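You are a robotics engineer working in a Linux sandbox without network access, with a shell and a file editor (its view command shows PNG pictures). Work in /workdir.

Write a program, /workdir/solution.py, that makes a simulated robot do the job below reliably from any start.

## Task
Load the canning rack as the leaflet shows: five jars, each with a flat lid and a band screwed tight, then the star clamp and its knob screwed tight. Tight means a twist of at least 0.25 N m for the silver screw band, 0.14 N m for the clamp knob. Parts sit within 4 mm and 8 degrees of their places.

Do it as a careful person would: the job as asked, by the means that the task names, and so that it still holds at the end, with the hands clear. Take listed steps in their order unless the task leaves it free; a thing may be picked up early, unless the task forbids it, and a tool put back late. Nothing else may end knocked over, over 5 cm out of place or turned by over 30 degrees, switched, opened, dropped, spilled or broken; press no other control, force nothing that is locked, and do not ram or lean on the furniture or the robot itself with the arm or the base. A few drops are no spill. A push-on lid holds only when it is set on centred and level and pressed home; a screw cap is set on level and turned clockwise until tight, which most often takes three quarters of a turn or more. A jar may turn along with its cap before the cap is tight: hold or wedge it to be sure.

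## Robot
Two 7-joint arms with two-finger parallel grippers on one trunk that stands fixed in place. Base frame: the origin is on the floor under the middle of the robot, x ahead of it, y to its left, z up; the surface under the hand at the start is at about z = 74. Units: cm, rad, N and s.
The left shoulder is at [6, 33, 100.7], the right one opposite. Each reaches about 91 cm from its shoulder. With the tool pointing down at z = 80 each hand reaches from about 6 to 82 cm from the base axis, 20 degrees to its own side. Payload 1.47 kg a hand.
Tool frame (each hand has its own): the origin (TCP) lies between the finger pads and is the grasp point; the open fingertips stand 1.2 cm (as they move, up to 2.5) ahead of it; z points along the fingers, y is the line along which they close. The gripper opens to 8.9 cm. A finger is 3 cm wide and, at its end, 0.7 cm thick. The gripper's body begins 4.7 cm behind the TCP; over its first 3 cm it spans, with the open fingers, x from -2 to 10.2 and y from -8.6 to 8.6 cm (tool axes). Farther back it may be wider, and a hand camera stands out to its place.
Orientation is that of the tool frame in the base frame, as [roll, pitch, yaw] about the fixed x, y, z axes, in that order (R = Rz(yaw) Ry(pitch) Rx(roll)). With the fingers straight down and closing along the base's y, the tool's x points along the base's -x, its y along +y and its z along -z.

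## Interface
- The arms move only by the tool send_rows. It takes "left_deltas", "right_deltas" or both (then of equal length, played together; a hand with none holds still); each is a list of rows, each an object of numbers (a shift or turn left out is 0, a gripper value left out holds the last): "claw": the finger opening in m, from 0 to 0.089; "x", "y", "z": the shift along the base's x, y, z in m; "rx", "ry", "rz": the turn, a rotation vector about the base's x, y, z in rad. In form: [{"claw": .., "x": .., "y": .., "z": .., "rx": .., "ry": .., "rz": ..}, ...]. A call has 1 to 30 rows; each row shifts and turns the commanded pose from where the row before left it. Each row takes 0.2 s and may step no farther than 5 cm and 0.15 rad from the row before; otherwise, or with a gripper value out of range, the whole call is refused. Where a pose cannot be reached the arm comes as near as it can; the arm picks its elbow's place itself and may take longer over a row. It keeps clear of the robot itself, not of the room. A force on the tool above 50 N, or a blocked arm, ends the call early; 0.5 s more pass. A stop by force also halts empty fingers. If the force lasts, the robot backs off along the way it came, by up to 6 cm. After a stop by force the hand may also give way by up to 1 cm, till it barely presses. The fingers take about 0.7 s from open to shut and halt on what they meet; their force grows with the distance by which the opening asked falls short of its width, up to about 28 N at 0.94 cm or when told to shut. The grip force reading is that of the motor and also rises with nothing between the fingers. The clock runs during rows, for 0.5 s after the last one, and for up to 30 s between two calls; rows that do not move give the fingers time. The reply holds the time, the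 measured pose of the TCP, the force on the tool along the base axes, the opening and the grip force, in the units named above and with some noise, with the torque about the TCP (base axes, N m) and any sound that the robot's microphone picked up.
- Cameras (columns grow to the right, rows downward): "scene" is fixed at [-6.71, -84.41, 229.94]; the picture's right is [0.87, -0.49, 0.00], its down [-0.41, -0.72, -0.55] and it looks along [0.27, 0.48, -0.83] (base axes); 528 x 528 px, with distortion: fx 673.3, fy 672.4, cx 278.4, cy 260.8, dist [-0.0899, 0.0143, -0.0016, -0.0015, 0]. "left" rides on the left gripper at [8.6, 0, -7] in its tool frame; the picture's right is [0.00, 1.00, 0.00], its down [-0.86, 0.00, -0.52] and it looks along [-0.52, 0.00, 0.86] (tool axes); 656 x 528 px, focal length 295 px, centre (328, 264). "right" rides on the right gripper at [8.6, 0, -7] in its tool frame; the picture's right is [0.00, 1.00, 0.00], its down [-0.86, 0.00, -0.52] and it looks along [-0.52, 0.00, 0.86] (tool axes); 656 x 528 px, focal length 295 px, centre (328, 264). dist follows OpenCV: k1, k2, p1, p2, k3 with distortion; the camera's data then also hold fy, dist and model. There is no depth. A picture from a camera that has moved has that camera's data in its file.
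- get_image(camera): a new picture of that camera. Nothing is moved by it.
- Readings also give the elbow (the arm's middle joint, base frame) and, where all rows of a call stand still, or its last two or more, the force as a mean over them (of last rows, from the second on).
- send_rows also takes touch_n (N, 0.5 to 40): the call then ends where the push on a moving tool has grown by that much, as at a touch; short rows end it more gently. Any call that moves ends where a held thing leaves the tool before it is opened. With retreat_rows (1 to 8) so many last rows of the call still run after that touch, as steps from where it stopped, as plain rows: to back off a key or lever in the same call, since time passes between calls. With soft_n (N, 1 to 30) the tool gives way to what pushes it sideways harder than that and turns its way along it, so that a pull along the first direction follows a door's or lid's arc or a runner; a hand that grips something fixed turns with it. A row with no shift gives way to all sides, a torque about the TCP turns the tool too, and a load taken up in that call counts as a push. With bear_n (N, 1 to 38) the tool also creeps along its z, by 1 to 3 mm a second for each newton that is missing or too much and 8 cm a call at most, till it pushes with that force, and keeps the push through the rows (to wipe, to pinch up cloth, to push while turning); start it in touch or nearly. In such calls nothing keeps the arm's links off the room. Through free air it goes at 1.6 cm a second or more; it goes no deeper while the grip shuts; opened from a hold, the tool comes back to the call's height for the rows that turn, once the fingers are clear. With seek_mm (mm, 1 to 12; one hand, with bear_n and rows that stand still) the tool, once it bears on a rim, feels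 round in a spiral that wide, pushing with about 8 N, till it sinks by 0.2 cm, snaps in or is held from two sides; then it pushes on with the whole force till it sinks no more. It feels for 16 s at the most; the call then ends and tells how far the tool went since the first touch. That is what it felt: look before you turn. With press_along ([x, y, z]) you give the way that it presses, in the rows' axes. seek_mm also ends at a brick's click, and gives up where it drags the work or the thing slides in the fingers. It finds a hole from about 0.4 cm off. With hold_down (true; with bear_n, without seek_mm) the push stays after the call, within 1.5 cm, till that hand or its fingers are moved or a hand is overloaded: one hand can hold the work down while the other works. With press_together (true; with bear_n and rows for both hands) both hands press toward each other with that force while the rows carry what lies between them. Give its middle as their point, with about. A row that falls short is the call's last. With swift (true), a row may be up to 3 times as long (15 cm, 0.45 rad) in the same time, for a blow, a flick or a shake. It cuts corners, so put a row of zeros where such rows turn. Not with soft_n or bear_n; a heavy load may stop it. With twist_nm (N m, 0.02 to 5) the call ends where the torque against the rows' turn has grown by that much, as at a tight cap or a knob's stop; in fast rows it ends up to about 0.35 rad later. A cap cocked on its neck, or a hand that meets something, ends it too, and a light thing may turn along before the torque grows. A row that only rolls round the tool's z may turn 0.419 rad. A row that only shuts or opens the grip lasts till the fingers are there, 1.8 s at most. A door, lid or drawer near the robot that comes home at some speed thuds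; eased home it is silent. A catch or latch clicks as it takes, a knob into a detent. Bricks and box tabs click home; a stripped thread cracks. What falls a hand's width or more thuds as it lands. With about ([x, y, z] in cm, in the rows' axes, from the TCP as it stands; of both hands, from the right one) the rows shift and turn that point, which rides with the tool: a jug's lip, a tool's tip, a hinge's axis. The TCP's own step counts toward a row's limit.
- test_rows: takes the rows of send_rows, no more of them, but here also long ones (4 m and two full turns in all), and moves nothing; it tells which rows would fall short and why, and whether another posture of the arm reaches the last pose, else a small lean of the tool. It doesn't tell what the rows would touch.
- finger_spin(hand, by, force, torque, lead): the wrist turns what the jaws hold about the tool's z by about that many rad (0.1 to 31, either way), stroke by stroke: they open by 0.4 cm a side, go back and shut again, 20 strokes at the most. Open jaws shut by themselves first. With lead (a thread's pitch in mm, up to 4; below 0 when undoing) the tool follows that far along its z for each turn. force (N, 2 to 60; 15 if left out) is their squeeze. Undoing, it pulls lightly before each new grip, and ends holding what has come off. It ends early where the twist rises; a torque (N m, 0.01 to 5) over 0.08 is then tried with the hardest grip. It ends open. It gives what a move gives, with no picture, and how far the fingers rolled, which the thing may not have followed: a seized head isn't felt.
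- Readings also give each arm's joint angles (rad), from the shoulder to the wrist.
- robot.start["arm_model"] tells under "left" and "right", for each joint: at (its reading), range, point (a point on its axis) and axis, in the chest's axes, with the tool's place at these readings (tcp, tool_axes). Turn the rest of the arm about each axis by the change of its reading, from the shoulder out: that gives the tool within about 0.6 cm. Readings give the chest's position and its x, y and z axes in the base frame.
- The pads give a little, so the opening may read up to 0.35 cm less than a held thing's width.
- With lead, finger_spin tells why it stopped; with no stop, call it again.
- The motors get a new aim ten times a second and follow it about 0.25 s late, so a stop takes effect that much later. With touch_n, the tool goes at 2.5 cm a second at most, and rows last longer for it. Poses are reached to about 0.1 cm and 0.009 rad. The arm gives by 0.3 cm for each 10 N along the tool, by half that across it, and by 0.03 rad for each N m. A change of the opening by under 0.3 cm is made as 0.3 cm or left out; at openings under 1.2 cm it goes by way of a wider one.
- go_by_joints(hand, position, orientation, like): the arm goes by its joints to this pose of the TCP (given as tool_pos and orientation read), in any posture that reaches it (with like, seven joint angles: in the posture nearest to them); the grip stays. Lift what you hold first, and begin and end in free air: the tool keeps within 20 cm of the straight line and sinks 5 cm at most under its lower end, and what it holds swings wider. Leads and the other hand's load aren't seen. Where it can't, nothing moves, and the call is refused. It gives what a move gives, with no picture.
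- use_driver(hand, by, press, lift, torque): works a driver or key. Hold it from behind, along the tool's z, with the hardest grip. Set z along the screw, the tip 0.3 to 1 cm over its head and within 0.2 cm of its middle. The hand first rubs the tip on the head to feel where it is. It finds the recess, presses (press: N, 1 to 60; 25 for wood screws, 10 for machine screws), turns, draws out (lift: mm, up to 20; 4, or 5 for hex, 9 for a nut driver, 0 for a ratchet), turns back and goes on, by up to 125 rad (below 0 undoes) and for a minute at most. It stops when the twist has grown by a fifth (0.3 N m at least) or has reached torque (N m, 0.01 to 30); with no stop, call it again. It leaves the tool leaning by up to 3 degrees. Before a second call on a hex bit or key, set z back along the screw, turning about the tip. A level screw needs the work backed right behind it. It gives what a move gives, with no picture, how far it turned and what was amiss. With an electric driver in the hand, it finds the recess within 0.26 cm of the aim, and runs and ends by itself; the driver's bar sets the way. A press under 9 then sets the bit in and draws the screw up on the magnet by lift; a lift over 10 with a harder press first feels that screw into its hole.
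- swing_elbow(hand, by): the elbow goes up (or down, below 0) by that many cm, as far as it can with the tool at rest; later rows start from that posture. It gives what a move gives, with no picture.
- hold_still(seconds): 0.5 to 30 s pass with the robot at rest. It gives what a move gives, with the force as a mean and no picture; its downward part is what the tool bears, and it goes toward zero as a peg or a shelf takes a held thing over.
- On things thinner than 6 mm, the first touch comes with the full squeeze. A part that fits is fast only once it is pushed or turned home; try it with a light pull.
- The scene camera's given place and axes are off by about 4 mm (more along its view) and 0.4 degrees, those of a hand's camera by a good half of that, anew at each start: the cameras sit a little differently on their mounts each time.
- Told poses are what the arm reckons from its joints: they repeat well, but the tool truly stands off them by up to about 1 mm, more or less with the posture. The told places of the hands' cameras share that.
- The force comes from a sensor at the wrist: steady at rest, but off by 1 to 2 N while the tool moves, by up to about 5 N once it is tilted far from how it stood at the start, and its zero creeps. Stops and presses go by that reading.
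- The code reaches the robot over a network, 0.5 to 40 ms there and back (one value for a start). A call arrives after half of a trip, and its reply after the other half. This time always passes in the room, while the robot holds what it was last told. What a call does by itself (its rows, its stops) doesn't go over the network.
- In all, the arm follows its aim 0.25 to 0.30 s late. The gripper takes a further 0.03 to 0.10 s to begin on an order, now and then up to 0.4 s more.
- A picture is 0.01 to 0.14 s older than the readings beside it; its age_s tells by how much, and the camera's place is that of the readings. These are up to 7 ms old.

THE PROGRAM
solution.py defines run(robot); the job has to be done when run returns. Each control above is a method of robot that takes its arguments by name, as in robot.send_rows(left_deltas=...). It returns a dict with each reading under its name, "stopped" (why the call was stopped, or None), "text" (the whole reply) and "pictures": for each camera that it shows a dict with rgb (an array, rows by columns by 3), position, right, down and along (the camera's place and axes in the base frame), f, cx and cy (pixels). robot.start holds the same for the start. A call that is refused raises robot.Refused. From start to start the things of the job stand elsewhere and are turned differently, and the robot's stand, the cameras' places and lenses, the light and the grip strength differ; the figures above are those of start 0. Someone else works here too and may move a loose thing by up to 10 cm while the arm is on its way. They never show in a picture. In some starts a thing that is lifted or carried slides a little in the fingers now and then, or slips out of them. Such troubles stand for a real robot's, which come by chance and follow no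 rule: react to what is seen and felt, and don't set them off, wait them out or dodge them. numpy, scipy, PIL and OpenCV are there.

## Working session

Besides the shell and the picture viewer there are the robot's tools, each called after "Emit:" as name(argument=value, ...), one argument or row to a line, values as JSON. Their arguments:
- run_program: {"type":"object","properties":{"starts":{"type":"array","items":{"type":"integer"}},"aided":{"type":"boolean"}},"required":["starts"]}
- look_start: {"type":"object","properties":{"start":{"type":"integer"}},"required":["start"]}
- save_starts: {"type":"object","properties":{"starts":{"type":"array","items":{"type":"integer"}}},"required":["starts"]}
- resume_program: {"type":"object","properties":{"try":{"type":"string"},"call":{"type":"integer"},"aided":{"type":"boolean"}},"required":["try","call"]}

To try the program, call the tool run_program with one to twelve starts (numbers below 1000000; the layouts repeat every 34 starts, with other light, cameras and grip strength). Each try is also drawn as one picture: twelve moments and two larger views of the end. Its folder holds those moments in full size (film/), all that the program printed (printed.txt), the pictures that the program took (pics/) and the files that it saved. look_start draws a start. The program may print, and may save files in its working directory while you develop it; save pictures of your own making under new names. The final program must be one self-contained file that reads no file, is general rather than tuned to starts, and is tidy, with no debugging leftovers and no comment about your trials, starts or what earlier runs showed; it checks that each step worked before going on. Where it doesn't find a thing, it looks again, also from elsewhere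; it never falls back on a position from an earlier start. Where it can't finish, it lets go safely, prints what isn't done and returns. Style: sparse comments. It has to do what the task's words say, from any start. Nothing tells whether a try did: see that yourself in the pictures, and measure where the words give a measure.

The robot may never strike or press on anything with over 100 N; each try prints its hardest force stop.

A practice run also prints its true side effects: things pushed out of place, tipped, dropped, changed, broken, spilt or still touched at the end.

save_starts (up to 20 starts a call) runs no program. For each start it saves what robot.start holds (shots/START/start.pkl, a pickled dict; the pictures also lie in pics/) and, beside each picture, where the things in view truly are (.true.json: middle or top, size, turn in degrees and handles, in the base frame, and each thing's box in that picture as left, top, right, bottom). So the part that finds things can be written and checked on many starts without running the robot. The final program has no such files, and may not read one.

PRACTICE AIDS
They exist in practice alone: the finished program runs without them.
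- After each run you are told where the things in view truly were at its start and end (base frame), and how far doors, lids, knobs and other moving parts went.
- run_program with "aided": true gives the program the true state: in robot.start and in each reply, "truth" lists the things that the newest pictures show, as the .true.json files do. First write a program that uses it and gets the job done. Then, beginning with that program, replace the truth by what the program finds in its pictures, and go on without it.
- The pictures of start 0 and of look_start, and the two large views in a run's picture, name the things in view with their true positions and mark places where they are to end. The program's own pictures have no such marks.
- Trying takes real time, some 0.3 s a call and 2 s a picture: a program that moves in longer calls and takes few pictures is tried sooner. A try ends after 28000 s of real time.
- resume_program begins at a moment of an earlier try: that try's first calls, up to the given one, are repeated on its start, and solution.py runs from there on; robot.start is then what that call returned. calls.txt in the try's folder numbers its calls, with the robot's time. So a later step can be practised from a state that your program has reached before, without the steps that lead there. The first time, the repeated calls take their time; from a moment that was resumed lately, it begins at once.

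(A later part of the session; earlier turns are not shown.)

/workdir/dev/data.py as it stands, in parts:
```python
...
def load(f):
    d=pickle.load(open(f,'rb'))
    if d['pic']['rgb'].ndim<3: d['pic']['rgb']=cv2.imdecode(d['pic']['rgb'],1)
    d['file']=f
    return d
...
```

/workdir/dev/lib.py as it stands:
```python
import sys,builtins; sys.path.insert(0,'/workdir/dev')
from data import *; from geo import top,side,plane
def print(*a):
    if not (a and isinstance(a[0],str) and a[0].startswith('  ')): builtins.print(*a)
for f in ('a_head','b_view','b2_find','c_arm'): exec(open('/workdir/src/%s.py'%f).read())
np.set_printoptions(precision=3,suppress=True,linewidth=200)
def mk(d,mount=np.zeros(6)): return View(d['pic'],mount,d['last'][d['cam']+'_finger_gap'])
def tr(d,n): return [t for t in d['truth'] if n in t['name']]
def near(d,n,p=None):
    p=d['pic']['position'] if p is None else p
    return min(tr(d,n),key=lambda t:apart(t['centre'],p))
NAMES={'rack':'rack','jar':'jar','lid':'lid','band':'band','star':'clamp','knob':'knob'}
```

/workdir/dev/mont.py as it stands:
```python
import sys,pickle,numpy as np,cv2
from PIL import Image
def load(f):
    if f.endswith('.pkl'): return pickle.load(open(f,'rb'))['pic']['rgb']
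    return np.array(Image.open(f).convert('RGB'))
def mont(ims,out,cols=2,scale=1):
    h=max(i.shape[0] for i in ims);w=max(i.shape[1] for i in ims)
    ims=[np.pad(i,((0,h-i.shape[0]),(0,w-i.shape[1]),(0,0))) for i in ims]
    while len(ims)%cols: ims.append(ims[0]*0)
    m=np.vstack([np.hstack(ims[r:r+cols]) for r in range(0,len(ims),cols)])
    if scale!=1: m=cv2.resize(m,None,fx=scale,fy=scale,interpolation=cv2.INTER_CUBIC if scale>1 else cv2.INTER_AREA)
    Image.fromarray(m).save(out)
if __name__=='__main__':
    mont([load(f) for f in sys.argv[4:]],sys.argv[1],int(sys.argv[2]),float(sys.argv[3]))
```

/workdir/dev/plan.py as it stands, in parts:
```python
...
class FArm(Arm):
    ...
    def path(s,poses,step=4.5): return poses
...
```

```bash
cd /workdir && cat src/e_job.py; cat build.sh; cat dev/drops.py
```

```text
FLAT = np.pi / 7  # angle between the band's flats
TWISTS = {BAND: (0.32, 0.28), KNOB: (0.2, 0.16)}  # aimed at, and least accepted


class Job(Bench):
    """The handling of the parts, step by step."""

    def __init__(self, robot):
        super().__init__(robot)
        self.turned = Counter()
        self.tight = set()
        self.steps = []

    # Picking and placing

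    def pick(self, arm, part, lean):
        """Take a loose part; one that may lie tilted is felt for, and has to be laid flat first."""
        kind = part.kind
        yaw = self.best_yaw(arm, kind, part.pos, lean, part.failures)
        arm.jaws(kind.width + 1.4)
        doubt = 0.0 if self.inspect(arm, part, yaw, lean) and not part.tried else 2.0
        part.pos[2] = max(part.pos[2] - doubt / 2, TABLE)
        pose = grip_pose(kind, part.pos, yaw, lean)
        self.robot.tag = "hover " + kind.name  # dev
        self.travel(arm, lifted(pose, kind.height - kind.tips + 1.0 + doubt))
        found = measure(arm.look(), part)
        if not doubt and (found.support < 0.3 or apart(found.pos, part.pos) > 0.5):
            raise Trouble(f"the {kind.name} is no longer under the hand")
        part.tried += (yaw,)
        touched = arm.feel(pose, 4.0)
        if arm.pos[2] - pose[0][2] > 1.0 + doubt:
            raise Trouble(f"the fingers met something above the {kind.name}")
        arm.jaws(kind.width - 0.55)  # not shut, so that a slipping part is not flicked away
        if not arm.grips(kind):
            raise Trouble(f"the {kind.name} was not gripped")
        part.pos[2] += touched * max(arm.pos[2] - pose[0][2], 0)
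        part.tried = ()
        arm.held, arm.offset, arm.twist = part, arm.axes.T @ (part.pos - arm.pos), part.yaw - arm.yaw
        self.loose.remove(part)
        if doubt:
            raise Trouble(f"the {kind.name} may be tilted in the hand")

    def lower(self, arm, pos, yaw, lean, touch, slack=np.inf):
        """Set the held part down at pos, feeling for a hole if it stops early; returns how high it rests."""
        kind, pose = arm.held.kind, (pos - frame(yaw, lean) @ arm.offset, yaw, lean)
        self.carry(arm, pos, yaw, lean)
        free, height = arm.force, pose[0][2]
        touched = arm.feel(lifted(pose, -1.0), touch, 0.2)
        if arm.pos[2] - height > slack and arm.grips(kind):
            print("seek", (arm.pos[2] - height).round(2))  # dev
            arm.send([{}] * 3, bear_n=5, seek_mm=3, press_along=[0, 0, -1])
            arm.load(free)
            arm.feel(level(arm.pose, height - 1.0), touch, 0.15)
        print("lower", kind.name, (arm.pos + arm.axes @ arm.offset - pos).round(2), arm.force)  # dev
        if not arm.grips(kind):
            raise Trouble(f"the {kind.name} slipped out of the hand")
        if not touched:
            raise Trouble(f"nothing bears the {kind.name}")
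        return arm.pos[2] - height

    @staticmethod
    def release(arm, kind):
        arm.held = None
        arm.jaws(kind.width + 1.0)
        arm.move(lifted(arm.pose, kind.height - kind.tips + 0.3), step=1.5)

    def set_down(self, arm, pos, lean):
        """Leave the held part on the table."""
        part = arm.held
        self.lower(arm, pos, self.best_yaw(arm, part.kind, pos, lean), lean, 4.0)
        part.pos, part.yaw = pos, arm.yaw + arm.twist
        self.loose.append(part)
        self.release(arm, part.kind)

    def hand_over(self, parts, goal):
        """Move one of the parts to a free spot on the table from where it can be taken to the goal."""
        for part in parts:
            kind, spots = part.kind, self.free_spots(part)
            for lean in LEANS:
                for arm in self.arms:
                    for pos in spots if self.yaws(arm, kind, part.pos, lean) else ():
                        if self.yaws(arm, kind, pos, lean) and self.plan(Part(kind, pos), goal):
                            self.pick(arm, part, lean)
                            return self.set_down(arm, pos, lean)
        raise Trouble(f"the {parts[0].kind.name} is out of reach")

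    def choose(self, kind, index):
        """A part for a station, and the arm and lean that take it there."""
        if self.lost(kind) or not any(part.kind is kind for part in self.loose):
            self.survey()
        goal = self.station(index, kind)
        for _ in range(2):
            parts = sorted((p for p in self.loose if p.kind is kind), key=lambda p: apart(p.pos, goal))
            if self.lost(kind) or not parts:
                raise Trouble(f"a {kind.name} is nowhere to be seen")
            plans = [(part, *plan) for part in parts for plan in [self.plan(part, goal)] if plan]
            if plans:
                return min(plans, key=lambda plan: plan[2])
            self.hand_over(parts, goal)
        raise Trouble(f"the {kind.name} is out of reach")

    def centre_lid(self, arm, index, lean):
        """Where the lid lies on its jar; one that is off the middle is first pushed there with the fingers."""
        seat = lid = self.station(index, LID)
        for _ in range(4):
            before = lid
            lid = self.behold(arm, LID, seat, self.best_yaw(arm, BAND, seat, lean), lean)
            if lid is None:
                self.stacks[index].remove(LID)
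                raise Trouble("the lid is gone from its jar")
            if apart(lid, seat) < (0.6 if apart(lid, before) < 0.15 else 0.33):
                return lid
            print("Centring", (lid - seat).round(2))  # dev
            across = np.arctan2(*(lid - seat)[1::-1]) + np.pi / 2
            facing = self.best_yaw(arm, LID, seat, lean, lambda yaw: abs(wrap(yaw - across, np.pi)))
            pose = grip_pose(LID, seat, facing, lean)
            arm.jaws(LID.width + 2 * apart(lid, seat) + 1.0)
            self.travel(arm, lifted(pose, 2.5))
            if not arm.feel(pose, 3.0):
                arm.jaws(LID.width - 0.2)
                self.release(arm, LID)
        raise Trouble("the lid does not lie flat on its jar")

    def fetch(self, kind, index):
        """Measure a station and pick up a part for it; returns the arm, its lean and the part's goal."""
        part, arm, lean = self.choose(kind, index)
        self.find_rack(arm, lean)
        goal = self.station(index, kind)
        if kind is BAND:
            goal = at(self.centre_lid(arm, index, lean), kind.seat)
        self.pick(arm, part, lean)
        return arm, lean, goal

    def leave(self, arm, index, goal, lean):
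        """Let go of the held part and see that it lies at its station."""
        kind = arm.held.kind
        self.release(arm, kind)
        if self.behold(arm, kind, goal, arm.yaw, lean) is None:
            raise Trouble(f"the {kind.name} is not in its place")
        self.stacks[index].append(kind)

    # Screwing

    @staticmethod
    def sweep(arm, part, lean):
        """The range of yaw over which the hand can turn a part."""
        middle, most = arm.bearing(part.pos), 0.1
        while most < 1.75 and all(arm.reaches(grip_pose(part.kind, part.pos, middle + side * (most + 0.1), lean))
                                  for side in (-1, 1)):
            most += 0.1
        return middle - most, middle + most

    def grip_for(self, part, arms):
        """The arm and the lean that give the longest strokes on a part."""
        options = [(arm, lean) for lean in LEANS[:5] for arm in arms if self.yaws(arm, part.kind, part.pos, lean)]
        if not options:
            raise Trouble(f"the {part.kind.name} is out of reach")
        return max(options, key=lambda option: np.ptp(self.sweep(option[0], part, option[1])) - 4 * option[1])

    @staticmethod
    def arc(part, start, end, lean, pitch=0.0):
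        turns = np.linspace(0, end - start, int(abs(end - start) / 0.125) + 2)
        return [grip_pose(part.kind, part.pos + turn / (2 * np.pi) * pitch * UP, start + turn, lean) for turn in turns]

    def regrip(self, arm, part, yaw, lean):
        """Open, turn to yaw round the part and close again; returns the free force and torque."""
        arm.held = None
        arm.jaws(part.kind.width + 0.9)
        arm.move(*self.arc(part, arm.yaw, yaw, lean))
        zero = arm.force, arm.torque
        arm.jaws(0)
        if not arm.grips(part.kind):
            raise Trouble(f"the {part.kind.name} is not between the fingers")
        return zero

    def stroke(self, arm, part, index, start, end, lean, free, push, limit):
        """Turn the gripped part along its thread; tells whether it met a stop."""
        kind = part.kind
        arm.load(free + push * UP, 1)
        poses = self.arc(part, start, end, lean, kind.pitch)
        stopped = arm.send(arm.path(poses[1:], start=poses[0]), twist_nm=limit)
        self.turned[index] += start - arm.yaw
        print("stroke", arm.pos, round(self.turned[index], 2), arm.force, arm.torque, stopped)  # dev
        arm.load(free, 2)
        part.pos[2] = self.height(kind, index)
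        return bool(stopped)

    def height(self, kind, index):
        """How high a band or the knob stands on its thread by now."""
        return kind.seat - np.clip(self.turned[index], 0, kind.turns) / (2 * np.pi) * kind.pitch

    def run_down(self, arm, part, index, lean):
        """Screw a part down to its stop; one that sticks fast on the way is backed off again."""
        kind = part.kind
        low, high = self.sweep(arm, part, lean)
        while self.turned[index] < kind.turns + 12:
            free, _ = self.regrip(arm, part, high, lean)
            before = self.turned[index]
            stopped = self.stroke(arm, part, index, high, low, lean, free, 6 if kind is BAND else 3, 0.08)
            if stopped and self.turned[index] > 0.75 * kind.turns:
                return
            if stopped and self.turned[index] < before + 0.6:
                free, _ = self.regrip(arm, part, low, lean)
                self.stroke(arm, part, index, low, min(high, low + self.turned[index] + 1), lean, free, 6, 0.5)
                self.turned[index] = max(self.turned[index], 0)
                raise Trouble(f"the {kind.name} binds on its thread")
        self.turned[index] = kind.turns
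        raise Trouble(f"the {kind.name} does not run up against a stop")

    def on_flats(self, arm, band, lean):
        """A yaw at which the fingers lie on two of the band's flats, closing along the rack's rim."""
        low, high = self.sweep(arm, band, lean)
        middle, radial = (low + high) / 2, np.arctan2(*(band.pos - self.rack.pos)[1::-1])
        first = np.clip(middle + wrap(radial + np.pi / 2 - middle, np.pi) + 0.15, low + 0.5, high - FLAT)
        wave = 0.0
        for share in (0, 1 / 3, 2 / 3):
            self.regrip(arm, band, first + share * FLAT, lean)
            wave -= (arm.gap - BAND.width) * np.exp(2j * np.pi * share)
        return first + np.angle(wave) / (2 * np.pi) % 1 * FLAT

    def tighten(self, arm, part, lean):
        """Twist in small steps up to the torque aimed at; a jar is wedged in its hole meanwhile."""
        aim, least = TWISTS[part.kind]
        best = 0.0
        for attempt in range(4):
            yaw = self.on_flats(arm, part, lean) if part.kind is BAND else arm.bearing(part.pos) + 0.4
            free, idle = self.regrip(arm, part, yaw, lean)
            side = frame(yaw)[:, 1]
            side *= np.sign(np.cross(part.pos - self.rack.pos, side)[2] or 1)
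            push = (8.5 + attempt) * UP - 10 * side if part.kind is BAND else 0
            for step in range(10 if part.kind is BAND else 20):
                arm.load(free + push, 1 if step else 3)
                poses = self.arc(part, yaw, yaw - 0.04, lean)
                arm.send(arm.path(poses[1:], start=poses[0]))
                yaw -= 0.04
                if not arm.grips(part.kind):
                    raise Trouble(f"the fingers slipped off the {part.kind.name}")
                twist = (arm.torque - idle + np.cross(arm.pos - part.pos, arm.force - free) / 100)[2]
                print("  twist %.2f" % twist, (arm.force - free).round(1), arm.gap, arm.pos[2])  # dev
                best = max(best, twist)
                if best > aim:
                    break
            arm.load(free)
            if best > (least if attempt else aim):
                return best
        raise Trouble(f"the {part.kind.name} could not be tightened")

    def screw(self, arm, part, index):
        _, lean = self.grip_for(part, [arm])
        self.run_down(arm, part, index, lean)
        twist = self.tighten(arm, part, lean)
        self.release(arm, part.kind)
        if self.behold(arm, part.kind, part.pos, arm.yaw, lean) is None:
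            raise Trouble(f"the {part.kind.name} is not seen on its seat")
        self.tight.add(index)
        print(f"Tightened a {part.kind.name} to {twist:.2f} N m")

    def return_to(self, kind, index):
        """Bring open fingers round a band or knob that is already on its thread, and screw it on."""
        arm, lean = self.grip_for(Part(kind, self.station(index, kind)), self.arms)
        self.find_rack(arm, lean)
        pos = at(self.station(index), self.height(kind, index))
        yaw = self.best_yaw(arm, kind, pos, lean)
        arm.jaws(kind.width + 1.2)
        pos = self.behold(arm, kind, pos, yaw, lean)
        if pos is None:
            self.stacks[index].remove(kind)
            raise Trouble(f"the {kind.name} has come off")
        pose = grip_pose(kind, pos, yaw, lean)
        self.travel(arm, lifted(pose, kind.height + 1))
        if arm.feel(pose, 4.0):
            raise Trouble(f"the fingers met something above the {kind.name}")
        self.screw(arm, Part(kind, pos), index)

    # The steps

    def load_jar(self, index):
        arm, lean, goal = self.fetch(JAR, index)
        if self.lower(arm, goal, self.best_yaw(arm, JAR, goal, lean), lean, 7.0, 1.3) > 1.6:
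            raise Trouble("the jar did not go into its hole")
        self.leave(arm, index, goal, lean)

    def load_lid(self, index):
        arm, lean, goal = self.fetch(LID, index)
        if self.lower(arm, goal, self.best_yaw(arm, LID, goal, lean), lean, 2.0) > 1.6:
            raise Trouble("the lid met something above the jar")
        arm.jaws(LID.width + 0.3)  # the pads guide it down onto the rim
        self.leave(arm, index, goal, lean)

    def load_band(self, index):
        arm, lean, goal = self.fetch(BAND, index)
        if self.lower(arm, goal, self.best_yaw(arm, BAND, goal, lean), lean, 3.0, 0.35) > 1.2:
            raise Trouble("the band did not go over the lid")
        self.stacks[index].append(BAND)
        self.turned[index] = 0.0
        self.screw(arm, Part(BAND, goal), index)

    def load_star(self, index):
        arm, lean, goal = self.fetch(STAR, index)
        yaw = self.best_yaw(arm, STAR, goal, lean)
        yaw += wrap(self.rack.yaw - arm.twist - yaw, FIFTH)
        if self.lower(arm, goal, yaw, lean, 4.0, 0.7) > 0.9:
            raise Trouble("the star did not go down the post")
        self.leave(arm, index, goal, lean)

    def load_knob(self, index):
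        arm, lean, goal = self.fetch(KNOB, index)
        low, high = self.sweep(arm, Part(KNOB, goal), lean)
        for _ in range(3):
            knob, self.turned[index] = Part(KNOB, goal.copy()), 0.0
            self.lower(arm, goal, high, lean, 3.0, -1.0)
            free = arm.force
            self.stroke(arm, knob, index, high, low, lean, free, 5, 0.08)
            if arm.feel(lifted(arm.pose, 0.8), 4.0, 0.1):  # a light pull tells whether the thread has caught
                arm.load(free)
                self.stacks[index].append(KNOB)
                return self.screw(arm, knob, index)
        raise Trouble("the knob's thread does not catch")

    def resume(self, kind, index):
        """Look for a lost part on the rack: at its station, or astray on the plate."""
        arm = min(self.arms, key=lambda arm: apart(arm.shoulder, self.rack.pos))
        self.find_rack(arm)
        goal = self.station(index, kind)
        if self.behold(arm, kind, goal, arm.bearing(goal), 0.0) is not None:
            self.stacks[index].append(kind)
        else:
            plate = self.rack.pos + RACK.height * UP
            views = list(self.views(arm, plate, 94.0, arm.bearing(plate), 0.0, 0.26))
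            self.loose += search(views, kind, plate, 8, 1, self.obstacles()[:-1])

    def advance(self, kind, index):
        loads = {JAR: self.load_jar, LID: self.load_lid, BAND: self.load_band,
                 STAR: self.load_star, KNOB: self.load_knob}
        if kind in self.stacks[index]:
            self.return_to(kind, index)
        else:
            loads[kind](index)

    def prepare(self):
        for arm in self.arms:
            self.park(arm)
        self.survey()
        self.table = cv2.convexHull(np.float32([part.pos[:2] for part in self.loose + [self.rack]]))
        raised = [part for part in self.loose if part.pos[2] > TABLE]
        self.stands = [(*part.pos[:2], 9.5 if part.kind is LID else 8.0, part.disc[3]) for part in raised]
        for arm in self.arms[::-1]:
            if not arm.calibrated:
                self.calibrate(arm)
        self.find_rack(self.arms[0])
        self.steps = []
        for kind in (JAR, LID, BAND):
            places = [part.pos for part in self.loose if part.kind is kind]
            arm = min(self.arms, key=lambda arm: sum(apart(pos, arm.shoulder) for pos in places))
            far_first = sorted(range(POST), key=lambda index: -apart(self.station(index), arm.shoulder))
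            self.steps += [(kind, index) for index in far_first]
        self.steps += [(STAR, POST), (KNOB, POST)]

    def steps_left(self):
        return [(kind, index) for kind, index in self.steps
                if kind not in self.stacks[index] or (kind.pitch and index not in self.tight)]

    def let_go(self, arm, right_here):
        """Empty the hand and bring it clear; a held part goes back on the table."""
        arm.send([{}])
        if arm.held and arm.grips(arm.held.kind):
            part, lean = arm.held, max(arm.lean, 0.0)
            part.pos = arm.pos
            spot = next((pos for pos in self.free_spots(part) if self.yaws(arm, part.kind, pos, lean)), None)
            if right_here or spot is None:
                arm.feel(level(arm.pose, TABLE), 3.0)
            else:
                self.set_down(arm, spot, lean)
        if arm.held or arm.read("finger_force") > 5:
            arm.jaws(max(arm.gap + 1.4, 4.0))
        arm.held = None
        arm.move(level(arm.pose, max(arm.pos[2], cruise(arm.lean))), step=2.0)

    def attempt(self, step, *arguments):
        """Run a step; tells whether it went through."""
        try:
            step(*arguments)
            return True
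        except (Trouble, self.robot.Refused) as trouble:
            print("Trouble:", trouble)
            return False

    def recover(self, kind, index):
        """Free both hands and take stock; tells whether the work can go on."""
        for arm in self.arms:
            clear = any(self.attempt(self.let_go, arm, right_here) for right_here in (False, False, True))
            if not clear and (arm.held or not self.attempt(self.park, arm)):
                return False
        if self.lost(kind) and kind not in self.stacks[index]:
            self.attempt(self.resume, kind, index)
        return True

    def run(self):
        tries = Counter()
        ready = any(self.attempt(self.prepare) for _ in range(3))
        while ready and self.steps_left():
            step = self.steps_left()[0]
            tries[step] += 1
            print("==", step[0].name, step[1])  # dev
            if not self.attempt(self.advance, *step):
                ready = self.recover(*step) and tries[step] < 7
        for arm in self.arms:
            self.attempt(self.park, arm)
        left = Counter(kind.name for kind, _ in self.steps_left())
        if left or not self.steps:
            print("Not done:", ", ".join(f"{count} x {name}" for name, count in left.items()) or "nothing was loaded")
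        else:
            print("The rack is loaded.")


def run(robot):
    robot = Logged(robot)  # dev
    Job(robot).run()
#!/bin/bash
cd /workdir
if [ "$1" = final ]; then cat src/a_head.py src/b_view.py src/b2_find.py src/c_arm.py src/d_bench.py src/e_job.py | grep -v '# dev$' > solution.py
else cat src/a_head.py src/b_view.py src/b2_find.py src/c_arm.py src/d_bench.py src/e_job.py dev/log.py $@ > solution.py; fi
python -m py_compile solution.py && wc -l solution.py
# ---- forced drops
import random
DROP={'at':None}
_send=Arm.send
def send(s,rows,**o):
    if s.held and DROP['at'] is not None and s.gap<s.held.kind.width+0.4:
        for i,r in enumerate(rows):
            d=100*np.hypot(r.get('x',0),r.get('y',0)); DROP['at']-=d
            if DROP['at']<0 and d>0.01:
                DROP['at']=None; w=s.held.kind.width; k=max(i-1,0)
                rows=[dict(r) for r in rows[:i+2]]; rows[k]['claw']=(w+0.8)/100
                _send(s,rows); _send(s,[{}]); _send(s,[{'claw':(w-1.2)/100}])
                s.robot.tag='after drop'; s.look()
                return 'forced drop'
    return _send(s,rows,**o)
Arm.send=send
def brief(R,kind):
    n={'star':'clamp'}.get(kind.name,kind.name)
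    return [(t['centre'],t['tilt']) for t in R.truth if t['name'].endswith(n) and (t['tilt']>3)]
def drun(s):
    random.seed(int(abs(s.arms[0].pos).sum()*1000)+SEED)
    if not s.attempt(s.prepare): return
    def relay(kind,index):
        part,arm,lean=s.choose(kind,index); s.pick(arm,part,lean)
        if DROP['at'] is not None: s.carry(arm,s.station(index,kind),s.best_yaw(arm,kind,s.station(index,kind),lean),lean)
        part.pos=arm.pos; s.set_down(arm,next(p for p in s.free_spots(part) if s.yaws(arm,kind,p,lean)),lean)
    for kind,index in PLAN(s):
        lo,hi=RANGE.get(kind.name,(None,None))
        DROP['at']=d=None if lo is None else random.uniform(lo,hi)
        print('==',kind.name,index); msgs=[]; ok=False; tilt=None
        for n in range(7):
            try:
                relay(kind,index) if kind in (STAR,) else s.advance(kind,index)
                ok=True; break
            except (Trouble,s.robot.Refused) as t:
                msgs.append(str(t).replace('the ','')[:34]); print('  Trouble:',t)
                if not s.recover(kind,index): break
                if tilt is None and 'forced' in str(t): tilt=brief(s.robot,kind)
        if d is not None or msgs: print('DROP',kind.name,'%.0f'%(d or 0),'ok' if ok else 'FAILED',s.robot.n,tilt or '',[m for m in msgs if 'arm did not' not in m][:7 if ok else 3])
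        DROP['at']=None
        if not ok:
            s.seen[kind]=s.stock()[kind]; s.unseen=0
            if kind is JAR: return
Job.run=drun
SEED=0
PLAN=lambda s:[(STAR,POST)]+s.steps[:10]
RANGE={'star':(1,12),'lid':(0,22)}
```

```bash
cd /workdir && ls runs | tail -15; cat dev/tr.sh dev/lg.sh; cat dev/log.py
```

```text
036_start400
036_start406
036_start407
037_start0
037_start1
037_start10
037_start12
037_start15
037_start16
037_start19
037_start22
037_start26
037_start27
037_start4
037_start5
#!/bin/bash
# run pattern before after [width]
n=$(awk -v p="$2" '/^[0-9]+ /{n=$1} $0 ~ p {print n; exit}' runs/$1/log.txt)
dev/lg.sh $1 $((n-$3)) $((n+$4)) ${5:-130} | grep -v "^ *loose" | sed -E 's/ J \[[^]]*\]//; s/ Tz [-0-9.]*//'
#!/bin/bash
# run first-call last-call [width]
awk -v a=$2 -v b=$3 '/^[0-9]+ /{n=$1} n>=a && n<=b' runs/$1/log.txt | grep -v "  spot" | sed -E "s/ o \[[^]]*, ([^],]*)\]/ y\1/; s/; the commanded pose now.*//; s/stopped in row/ST/; s/the force on the tool changed by as much as was asked/touch/; s/ j7 [-0-9.]*//; s/ +/ /g; s/, /,/g" | cut -c1-${4:-150}

# ---- dev overlay
import pickle, sys, time
class Logged:
    def __init__(s, robot):
        s._r=robot; s.start=robot.start; s.Refused=robot.Refused; s.n=0; s.last=robot.start; s.f=open('log.txt','a',buffering=1); s.truth=robot.start.get('truth'); s.tag=''
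    def note(s,*a):
        _print(*a,file=s.f)
    def get_image(s,camera):
        r=s._r.get_image(camera=camera); s.n+=1
        if r.get('truth'): s.truth=r['truth']
        p=dict(r['pictures'][camera]); p['rgb']=cv2.imencode('.png',p['rgb'])[1]
        pickle.dump({'pic':p,'cam':camera,'tag':s.tag,'truth':r.get('truth'),'last':{k:v for k,v in s.last.items() if k not in('pictures','truth','text','arm_model')}},open('v%04d.pkl'%s.n,'wb'))
        s.note(s.n,'PIC',camera,s.tag)
        return r
    def __getattr__(s,name):
        fn=getattr(s._r,name)
        def call(**k):
            r=fn(**k)
            if name=='test_rows': return r
            s.n+=1; s.last=r
            if r.get('truth'): s.truth=r['truth']
            h=k.get('hand') or ('left' if 'left_deltas' in k else 'right')
            o={a:b for a,b in k.items() if 'deltas' not in a}
            ex=[t for t in r['text'].split('\n') if not t.startswith(('left_','right_','time','chest','right joints','left joints'))]
            s.note(s.n,h[0],'t%.0f'%r['time'],'n%d'%len(k.get(h+'_deltas',[])),o or '','p',r[h+'_tool_pos'],'o',r[h+'_orientation'],'F',r[h+'_contact_force'],'Tz',r[h+'_wrist_torque'][2],'g',r[h+'_finger_gap'],r[h+'_finger_force'],'j7',r[h+'_joint angles'][6],'J',r[h+'_joint angles'][:3],' | '.join(ex)[:230])
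            if r.get('truth') and r[h+'_finger_force']>8 and r[h+'_finger_gap']>2:
                t=min(r['truth'],key=lambda t:np.linalg.norm(np.subtract(t['centre'],r[h+'_tool_pos']))+(0.7 if 'jar' in t['name'] and r[h+'_finger_gap']<5.65 else 0))
                s.note('      held',t['name'].split()[-1],(Rotation.from_euler('xyz',r[h+'_orientation']).as_matrix().T@np.subtract(t['centre'],r[h+'_tool_pos'])).round(2),'tilt',t['tilt'],'yaw',t['yaw'],t['centre'])
            return r
        return call
_print=print
def print(*a):
    LOG.append(0)
    with open('log.txt','a') as f: _print(*a,file=f)
    if not str(a[0]).startswith(('  ','==','stroke','lower','flats','mount','seek','Tightened a band')): _print(*a)
LOG=[]
np.set_printoptions(precision=3,suppress=True,linewidth=200)
_run=run
def run(robot):
    import traceback
    try: _run(robot)
    except Exception as e:
        print('EXC',repr(e)[:300],[(f.name,f.lineno) for f in traceback.extract_tb(e.__traceback__)][2:])
```

```bash
cd /workdir && dev/tr.sh 037_start16 "was not gripped" 8 30 170
```

```text
408 l t698 n12 p [44.9,15.36,94.02] y-0.419 F [0.2,0.3,0.1] g 5.0 0.0 
409 PIC left rack
 measure rack [46.92 14.55 74. ] [-0.02 0.01] yaw 0.090 sup 0.65 scale -0.008
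410 l t698 n1 p [44.89,15.34,94.01] y-0.419 F [0.2,0.3,0.2] g 6.2 0.1 
411 l t700 n7 p [54.74,5.25,89.94] y-0.517 F [0.5,0.4,0.2] g 6.2 0.0 
412 PIC left inspect lid
 measure lid [59.89 2.05 74. ] [ 1.03 -0.75] yaw 0.000 sup 0.82 scale 0.023
 measure lid [59.92 1.78 75.8 ] [ 0.8 -0.88] yaw 0.000 sup 0.29 scale -0.013
413 l t702 n7 p [59.9,2.04,78.56] y-0.523 F [0.4,0.4,0.1] g 6.2 0.0 
414 PIC left hover lid
 measure lid [59.88 2.08 74. ] [-0.01 0.02] yaw 0.000 sup 0.97 scale 0.044
415 l t704 n5 {'touch_n': 4.0} p [59.91,2.04,76.89] y-0.52 F [0.3,0.7,0.8] g 6.2 0.1 ST 5 (left hand): touch
416 l t705 n1 p [59.96,1.9,77.2] y-0.522 F [0.1,-0.5,3.8] g 4.32 0.5 
 Trouble: the lid was not gripped
417 l t706 n1 p [59.96,1.9,77.2] y-0.522 F [0.0,-0.5,4.0] g 4.32 0.8 
418 l t708 n8 p [59.9,2.05,89.72] y-0.522 F [0.3,0.3,-0.1] g 4.28 0.1 
419 l t709 n2 p [59.94,1.93,89.92] y-0.522 F [0.2,0.4,-0.2] g 4.28 0.1 
420 r t710 n1 p [34.97,-49.97,102.99] y-0.531 F [0.5,-0.4,0.3] g 8.88 0.0 
421 r t711 n2 p [34.97,-49.97,102.99] y-0.531 F [0.5,-0.4,0.2] g 8.88 0.0 
422 l t713 n8 p [44.88,15.48,94.0] y-0.417 F [0.4,0.6,0.1] g 4.28 0.1 
423 PIC left rack
 measure rack [46.93 14.56 74. ] [0.01 0.01] yaw 0.090 sup 0.65 scale -0.012
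424 l t714 n1 p [44.92,15.46,94.0] y-0.417 F [0.3,0.2,-0.1] g 6.2 0.1 
425 l t716 n10 p [58.32,6.5,89.98] y-1.227 F [0.5,0.5,0.0] g 6.2 0.1 
426 PIC left inspect lid
 measure lid [59.98 2.43 74. ] [0.09 0.38] yaw 0.000 sup 0.94 scale 0.034
 measure lid [60.2 2.12 75.8 ] [0.2 0.34] yaw 0.000 sup 0.49 scale -0.061
427 l t718 n6 p [59.91,2.44,80.55] y-1.218 F [0.2,0.5,0.0] g 6.2 0.2 
428 PIC left hover lid
 measure lid [59.94 2.4 74. ] [-0.03 -0.03] yaw 0.000 sup 0.92 scale 0.045
429 l t721 n9 {'touch_n': 4.0} p [60.04,2.48,76.87] y-1.218 F [0.1,0.3,0.8] g 6.2 0.2 ST 9 (left hand): touch
430 l t722 n1 p [60.09,2.28,77.19] y-1.22 F [0.1,0.1,3.8] g 4.2 0.8 
 Trouble: the lid was not gripped
431 l t722 n1 p [60.09,2.28,77.19] y-1.22 F [0.2,0.4,3.9] g 4.2 0.7 
432 l t725 n8 p [60.04,2.42,89.74] y-1.22 F [0.4,0.3,-0.2] g 4.2 0.0 
433 l t726 n2 p [60.04,2.3,89.91] y-1.22 F [0.4,0.5,-0.1] g 4.2 0.0 
434 r t726 n1 p [34.97,-49.97,102.99] y-0.531 F [0.2,-0.3,0.5] g 8.88 0.1 
435 r t727 n2 p [34.97,-49.97,102.99] y-0.531 F [0.4,-0.6,0.3] g 8.88 0.0 
436 l t730 n10 p [44.9,15.41,93.97] y-0.42 F [0.3,0.1,-0.1] g 4.2 0.1 
437 PIC left rack
 measure rack [46.91 14.57 74. ] [-0.02 0.01] yaw 0.090 sup 0.67 scale -0.006
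438 l t731 n1 p [44.91,15.4,93.98] y-0.422 F [0.2,0.1,0.0] g 6.2 0.0 
439 l t733 n8 p [55.3,1.59,89.95] y0.182 F [0.3,0.4,0.0] g 6.2 0.0 
440 PIC left inspect lid
 measure lid [60.02 2.51 74. ] [0.05 0.08] yaw 0.000 sup 0.93 scale 0.033
 measure lid [60.2 2.55 75.8 ] [-0.07 0.07] yaw 0.000 sup 0.51 scale -0.074
441 l t735 n7 p [60.0,2.55,80.58] y0.182 F [0.4,0.3,-0.1] g 6.2 0.0 
442 PIC left hover lid
 measure lid [60.04 2.49 74. ] [ 0.01 -0.02] yaw 0.000 sup 1.00 scale 0.042
443 l t738 n9 {'touch_n': 4.0} p [60.04,2.42,76.88] y0.19 F [0.2,0.7,1.0] g 6.2 0.0 ST 9 (left hand): touch
444 l t739 n1 p [60.02,2.29,77.17] y0.187 F [-1.0,-0.5,5.0] g 4.32 0.9 
 Trouble: the lid was not gripped
445 l t739 n1 p [60.02,2.29,77.17] y0.187 F [-0.8,-0.7,4.9] g 4.32 1.0 
446 l t742 n8 p [60.01,2.53,89.72] y0.186 F [0.6,0.5,-0.1] g 4.28 0.0 
```

```bash
cd /workdir && grep -h "DROP star" runs/037_*/printed.txt | cut -c1-220; ls dev; cat dev/data.py
```

```text
DROP star 8 ok 107 [([64.8, 37.8, 75.4], 5)] []
DROP star 7 FAILED 368 [([65.6, 30.1, 77.0], 22)] ['a star is nowhere to be seen', 'a star is nowhere to be seen', 'a star is nowhere to be seen']
DROP star 9 FAILED 187 [([64.5, 36.0, 76.1], 13)] ['star is no longer under hand', 'star is no longer under hand', 'star is no longer under hand']
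DROP star 9 ok 137 [([58.4, 41.2, 75.4], 5)] ['star is no longer under hand']
DROP star 7 FAILED 261 [([66.5, 36.9, 76.3], 14)] ['star is no longer under hand', 'star was not gripped', 'star may be tilted in hand']
DROP star 12 FAILED 368  ['star did not get through to its pl', 'a star is nowhere to be seen', 'a star is nowhere to be seen']
DROP star 6 FAILED 367 [([67.9, 34.6, 76.5], 16)] ['a star is nowhere to be seen', 'a star is nowhere to be seen', 'a star is nowhere to be seen']
DROP star 5 ok 144 [([63.8, 37.3, 75.4], 5)] []
base.py
bend.py
calchk.py
crop.py
data.py
drops.py
e1.py
e10.py
e11.py
e12.py
e2.py
e3.py
e4.py
e5.py
e6.py
e7.py
e8.py
e9.py
ed.py
final_031.py
geo.py
jst.py
kn.py
kn2.py
kn3.py
layouts.py
leaf.png
lg.sh
lib.py
lidchk.py
log.py
mont.py
mounts.pkl
p_a.txt
p_b.txt
plan.py
plan2.txt
rackmv.py
reach.py
rmin.py
scenes0.png
scenes1.png
scenes2.png
slips.py
sup.py
surv.py
surv2.py
t.py
t2.py
top.py
top0.png
top1.png
tr.sh
v.png
v2.png
wst.py
yawchk.py
import pickle,glob,cv2,numpy as np,sys
sys.path.insert(0,'/workdir/dev')
from mont import mont
def load(f):
    d=pickle.load(open(f,'rb'))
    if d['pic']['rgb'].ndim<3: d['pic']['rgb']=cv2.imdecode(d['pic']['rgb'],1)
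    d['file']=f
    return d
def every(run,tag=None,cam=None):
    out=[]
    for f in sorted(glob.glob(run+'/v*.pkl')):
        d=pickle.load(open(f,'rb'))
        if (tag is None or str(d['tag']).startswith(tag)) and (cam is None or d['cam']==cam): out.append(load(f))
    return out
if __name__=='__main__':
    run=sys.argv[1]; ims=[load('%s/v%04d.pkl'%(run,int(n)))['pic']['rgb'] for n in sys.argv[4:]]
    mont(ims,'dev/v.png',int(sys.argv[2]),float(sys.argv[3]))
```

```bash
cd /workdir && grep -l "DROP star.*FAILED" runs/037_*/printed.txt; for r in runs/037_*; do echo $r $(grep -h "DROP star" $r/printed.txt | cut -c1-60) $(grep -n "after drop" $r/log.txt | head -1); done
```

```text
runs/037_start10/printed.txt
runs/037_start12/printed.txt
runs/037_start19/printed.txt
runs/037_start26/printed.txt
runs/037_start27/printed.txt
runs/037_start0 DROP star 8 ok 107 [([64.8, 37.8, 75.4], 5)] [] 72:61 PIC left after drop
runs/037_start1 74:63 PIC left after drop
runs/037_start10 DROP star 7 FAILED 368 [([65.6, 30.1, 77.0], 22)] ['a star i 73:61 PIC left after drop
runs/037_start12 DROP star 9 FAILED 187 [([64.5, 36.0, 76.1], 13)] ['star is 70:59 PIC left after drop
runs/037_start15 75:63 PIC left after drop
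runs/037_start16 DROP star 9 ok 137 [([58.4, 41.2, 75.4], 5)] ['star is no lo 94:82 PIC left after drop
runs/037_start19 DROP star 7 FAILED 261 [([66.5, 36.9, 76.3], 14)] ['star is 72:61 PIC left after drop
runs/037_start22 87:75 PIC left after drop
runs/037_start26 DROP star 12 FAILED 368 ['star did not get through to its p 73:61 PIC left after drop
runs/037_start27 DROP star 6 FAILED 367 [([67.9, 34.6, 76.5], 16)] ['a star i 71:60 PIC left after drop
runs/037_start4 DROP star 5 ok 144 [([63.8, 37.3, 75.4], 5)] [] 93:81 PIC left after drop
runs/037_start5 73:62 PIC left after drop
```

```bash
cd /workdir && cat > dev/t.py <<'E'
import sys; sys.path.insert(0,'dev')
from data import *
ims=[load('runs/037_start%d/v%04d.pkl'%(s,n))['pic']['rgb'] for s,n in ((10,61),(12,59),(19,61),(26,61),(27,60),(1,63),(15,63),(22,75),(5,62))]
mont(ims,'dev/v.png',3,0.7)
E
python dev/t.py; for s in 1 15 22 5; do echo -- $s; head -c 600 runs/037_start$s/printed.txt; done
```

```text
-- 1
EXC StopIteration() [('drun', 1351), ('relay', 1344)]
-- 15
EXC StopIteration() [('drun', 1351), ('relay', 1344)]
-- 22
EXC StopIteration() [('drun', 1351), ('relay', 1344)]
-- 5
EXC StopIteration() [('drun', 1351), ('relay', 1344)]
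```

View /workdir/dev/v.png

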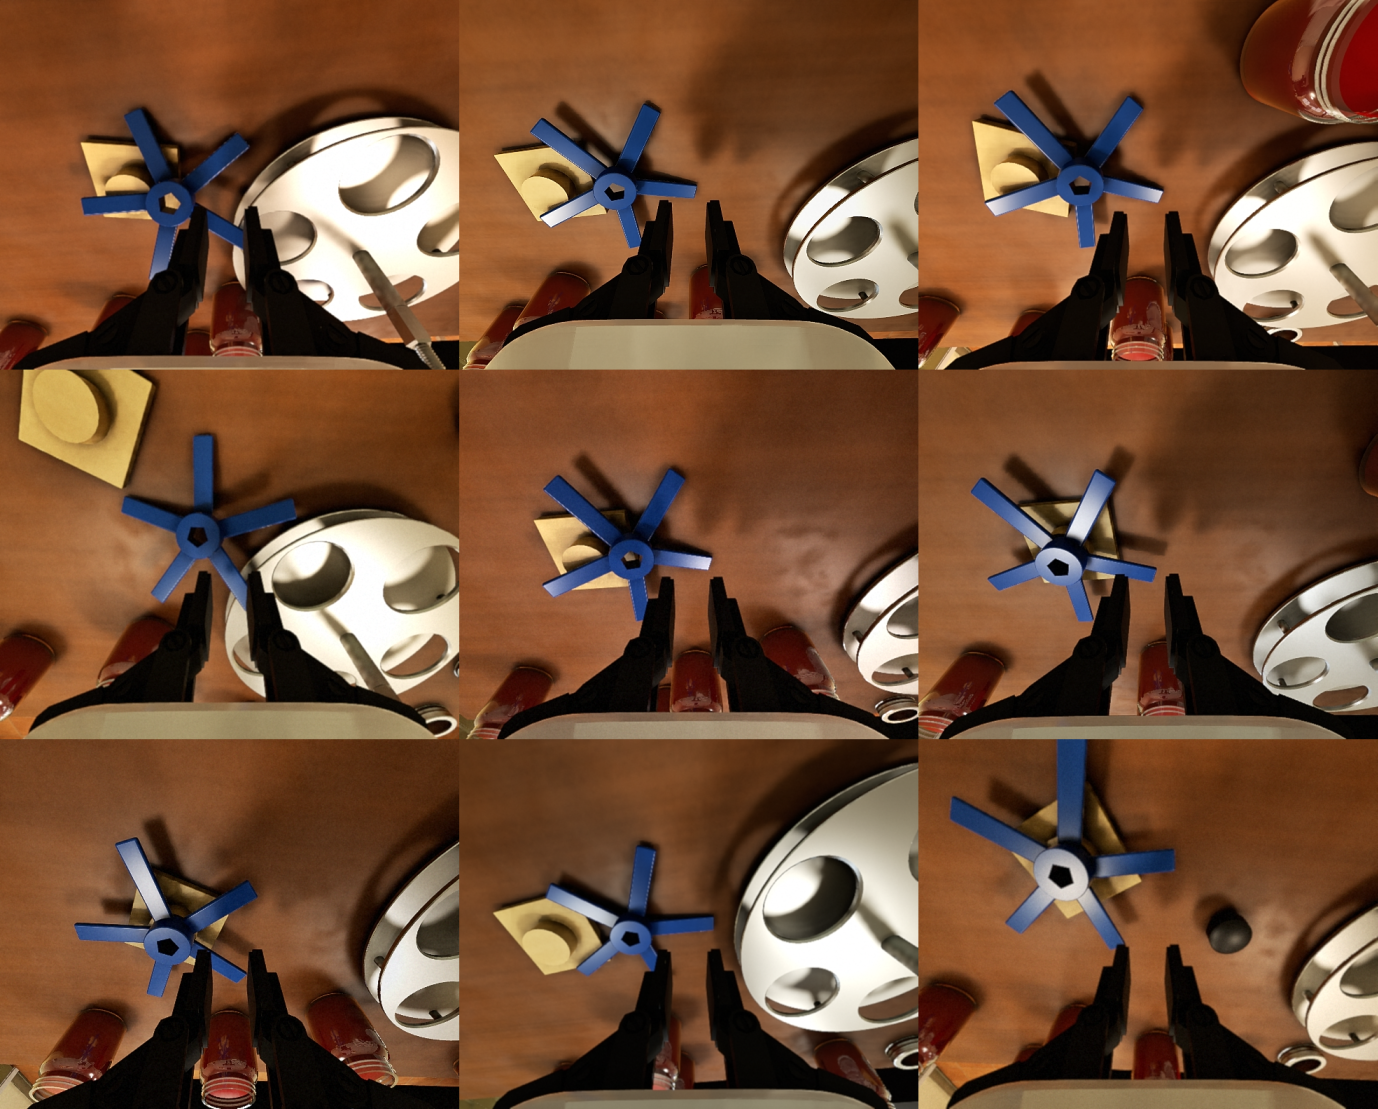

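```bash
cd /workdir && cat dev/surv2.py | head -40; dev/lg.sh 037_start19 75 200 150 | grep -v "^ *loose" | grep -A3 -E "PIC left (inspect|hover)|touch|Trouble" | grep -v "^--" | head -90
```

```text
from lib import *
exec(open('/workdir/src/d_bench.py').read())
import types
from multiprocessing import Pool
def one(run):
    D=every(run,'survey')[:6]; V=[mk(d) for d in D]
    STAT.clear(); rack=search(V,RACK,MIDDLE,45,1)[0]; leaf=find_leaflet(V,rack); loose=[]; out=[]
    for kind,count in COUNTS:
        STAT.clear()
        for rest in kind.rests:
            taken=[p.disc for p in loose+[rack]]+[(x+8,y,8) for x,y,_ in leaf]
            f=search(V,kind,at(MIDDLE,rest),58,count,taken) if count else []; loose+=f; count-=len(f)
        mine=[p for p in loose if p.kind is kind]
        true=[max([s[3] for s in STAT if apart(s[1],p.pos)<1.6] or [9]) for p in mine]
        STAT.clear(); search(V,kind,at(MIDDLE,kind.rests[-1]),58,3,[p.disc for p in loose+[rack]]+[(x+8,y,8) for x,y,_ in leaf])
        out.append('%s %s%.2f/%.2f'%(kind.name[0],'MISS%d '%count if count else '',min(true or [0]),max([s[3] for s in STAT] or [0])))
    return '%s leaf %d  %s'%(run[5:],len(leaf),'  '.join(out))
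if __name__=='__main__':
    for s in Pool(8).map(one,sys.argv[1:]): print(s)
113 PIC left inspect star
 measure star [65.68 36.87 74. ] [0.01 0.15] yaw 0.577 sup 0.56 scale 0.031
 measure star [66.52 36.84 76.2 ] [0.15 0.09] yaw 0.544 sup 0.67 scale 0.003
114 l t202 n7 p [65.04,36.2,94.0] y0.461 F [0.0,-0.4,-0.3] Tz 0.0 g 4.63 0.1 J [-0.101,0.429,0.056] 
115 PIC left inspect star
 measure star [65.7 36.76 74. ] [-0.05 0.32] yaw 0.583 sup 0.73 scale 0.049
 measure star [66.29 37.04 76.2 ] [-0.08 0.29] yaw 0.583 sup 0.70 scale -0.012
116 l t205 n10 p [66.54,36.62,98.99] y-0.337 F [0.0,-0.4,-0.3] Tz 0.01 g 4.63 0.0 J [-0.182,0.475,0.166] 
117 PIC left inspect star
 measure star [65.82 36.91 74. ] [ 0.1 -0.09] yaw 0.559 sup 0.74 scale 0.061
 measure star [66.5 36.73 76.2 ] [ 0.12 -0.03] yaw 0.547 sup 0.77 scale 0.016
118 l t208 n8 p [66.44,36.79,81.16] y0.061 F [0.1,-0.4,-0.1] Tz 0.0 g 4.63 0.1 J [-0.133,0.63,0.086] 
119 PIC left hover star
 measure star [66.96 36.94 76.2 ] [0.46 0.21] yaw 0.563 sup 0.36 scale -0.003
 Trouble: the star is no longer under the hand
120 l t208 n1 p [66.48,36.76,81.25] y0.061 F [0.0,-0.5,-0.1] Tz 0.0 g 4.63 0.1 J [-0.133,0.628,0.086] 
121 l t210 n6 p [66.43,36.75,90.01] y0.061 F [0.0,-0.5,-0.3] Tz 0.01 g 4.63 0.0 J [-0.133,0.517,0.091] 
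122 r t211 n1 p [34.91,-49.97,103.04] y-0.534 F [-0.2,-0.5,0.2] Tz 0.02 g 8.88 0.2 J [-0.527,-0.489,-0.003] 
126 PIC left inspect star
 measure star [65.67 36.87 74. ] [-0.13 0.17] yaw 0.576 sup 0.56 scale 0.035
 measure star [66.51 36.84 76.2 ] [0.01 0.11] yaw 0.544 sup 0.68 scale 0.005
127 l t216 n7 p [65.23,36.12,93.95] y0.464 F [0.2,-0.6,-0.2] Tz 0.01 g 4.63 0.0 J [-0.08,0.442,0.033] 
128 PIC left inspect star
 measure star [65.68 36.77 74. ] [-0.17 0.35] yaw 0.585 sup 0.73 scale 0.047
 measure star [66.3 37.04 76.2 ] [-0.2 0.31] yaw 0.586 sup 0.68 scale -0.014
129 l t220 n10 p [66.63,36.64,98.95] y-0.342 F [-0.1,-0.6,-0.3] Tz 0.01 g 4.63 0.0 J [-0.168,0.471,0.145] 
130 PIC left inspect star
 measure star [65.81 36.9 74. ] [-0.03 -0.08] yaw 0.562 sup 0.73 scale 0.053
 measure star [66.51 36.72 76.2 ] [ 0.01 -0.01] yaw 0.547 sup 0.76 scale 0.018
131 l t222 n8 p [66.47,36.71,81.23] y0.065 F [0.0,-0.4,-0.1] Tz 0.01 g 4.63 0.1 J [-0.147,0.63,0.103] 
132 PIC left hover star
 measure star [66.95 36.93 76.2 ] [0.44 0.21] yaw 0.563 sup 0.39 scale -0.004
133 l t224 n5 {'touch_n': 4.0} p [66.53,36.7,79.23] y0.065 F [-0.1,-0.6,0.0] Tz 0.01 g 4.63 0.1 J [-0.143,0.665,0.099] 
134 l t224 n1 p [66.53,36.71,79.26] y0.065 F [0.0,-0.4,0.8] Tz 0.02 g 2.76 0.3 J [-0.145,0.665,0.099] 
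 Trouble: the star was not gripped
135 l t225 n1 p [66.53,36.7,79.25] y0.065 F [0.0,-0.2,0.9] Tz 0.02 g 2.76 0.1 J [-0.145,0.665,0.099] 
136 l t227 n7 p [66.54,36.74,90.04] y0.065 F [-0.1,-0.6,-0.2] Tz 0.01 g 2.76 0.0 J [-0.147,0.52,0.108] 
137 r t228 n1 p [34.91,-49.97,103.04] y-0.534 F [0.0,-0.5,0.1] Tz 0.02 g 8.88 0.0 J [-0.527,-0.489,-0.003] 
141 PIC left inspect star
 measure star [65.85 36.79 74. ] [-0.09 -0.37] yaw 0.548 sup 0.71 scale 0.038
 measure star [66.4 36.38 76.2 ] [-0.11 -0.34] yaw 0.550 sup 0.73 scale -0.016
142 l t236 n12 p [65.21,36.14,93.96] y0.459 F [-0.2,-0.5,-0.2] Tz 0.02 g 4.63 0.1 J [-0.096,0.435,0.052] 
143 PIC left inspect star
 measure star [65.74 36.6 74. ] [-0.14 0.19] yaw 0.571 sup 0.71 scale 0.047
 measure star [66.34 36.88 76.2 ] [-0.16 0.17] yaw 0.572 sup 0.69 scale -0.008
144 l t239 n10 p [66.62,36.71,98.95] y-0.337 F [-0.2,-0.6,-0.2] Tz 0.02 g 4.63 0.0 J [-0.183,0.473,0.164] 
145 PIC left inspect star
 measure star [65.84 36.77 74. ] [-0.01 -0.19] yaw 0.550 sup 0.75 scale 0.049
 measure star [66.5 36.52 76.2 ] [-0. -0.2] yaw 0.545 sup 0.72 scale 0.021
146 l t241 n7 p [66.28,36.75,82.27] y-0.639 F [-0.2,-0.5,0.0] Tz 0.01 g 4.63 0.0 J [-0.237,0.618,0.216] 
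147 PIC left hover star
 measure star [66.11 36.46 75.2 ] [-0.23 -0.3 ] yaw 0.597 sup 0.45 scale 0.033
148 l t244 n9 {'touch_n': 4.0} p [66.49,36.75,78.38] y-0.639 F [-0.3,-0.6,1.6] Tz 0.01 g 4.63 0.4 J [-0.232,0.686,0.208] ST 9 (left hand): touch
149 l t246 n1 p [66.49,36.64,78.61] y-0.641 F [-0.7,-2.4,4.6] Tz 0.02 g 3.41 16.5 J [-0.232,0.679,0.208] 
 held clamp [-0.06 -0.4 2.31] tilt 13 yaw -51.0 [66.7,37.0,76.3]
 Trouble: the star may be tilted in the hand
150 l t247 n1 p [66.5,36.65,78.61] y-0.641 F [-0.5,-2.1,4.5] Tz 0.01 g 3.41 16.0 J [-0.232,0.679,0.208] 
 held clamp [-0.06 -0.39 2.31] tilt 13 yaw -51.0 [66.7,37.0,76.3]
151 l t248 n10 {'touch_n': 3.0} p [66.45,36.72,78.63] y-0.641 F [0.3,-0.7,0.7] Tz -0.01 g 3.41 16.5 J [-0.232,0.682,0.208] ST 2 (left hand): touch
 held clamp [-0.11 -0.4 2.33] tilt 14 yaw -51.0 [66.6,37.1,76.3]
152 l t249 n1 p [66.42,36.74,78.58] y-0.641 F [0.0,-0.4,-0.1] Tz 0.01 g 4.8 0.0 J [-0.232,0.682,0.208] 
153 l t251 n7 p [66.37,36.76,90.08] y-0.642 F [-0.2,-0.3,-0.2] Tz 0.01 g 4.8 0.1 J [-0.244,0.522,0.23] 
```

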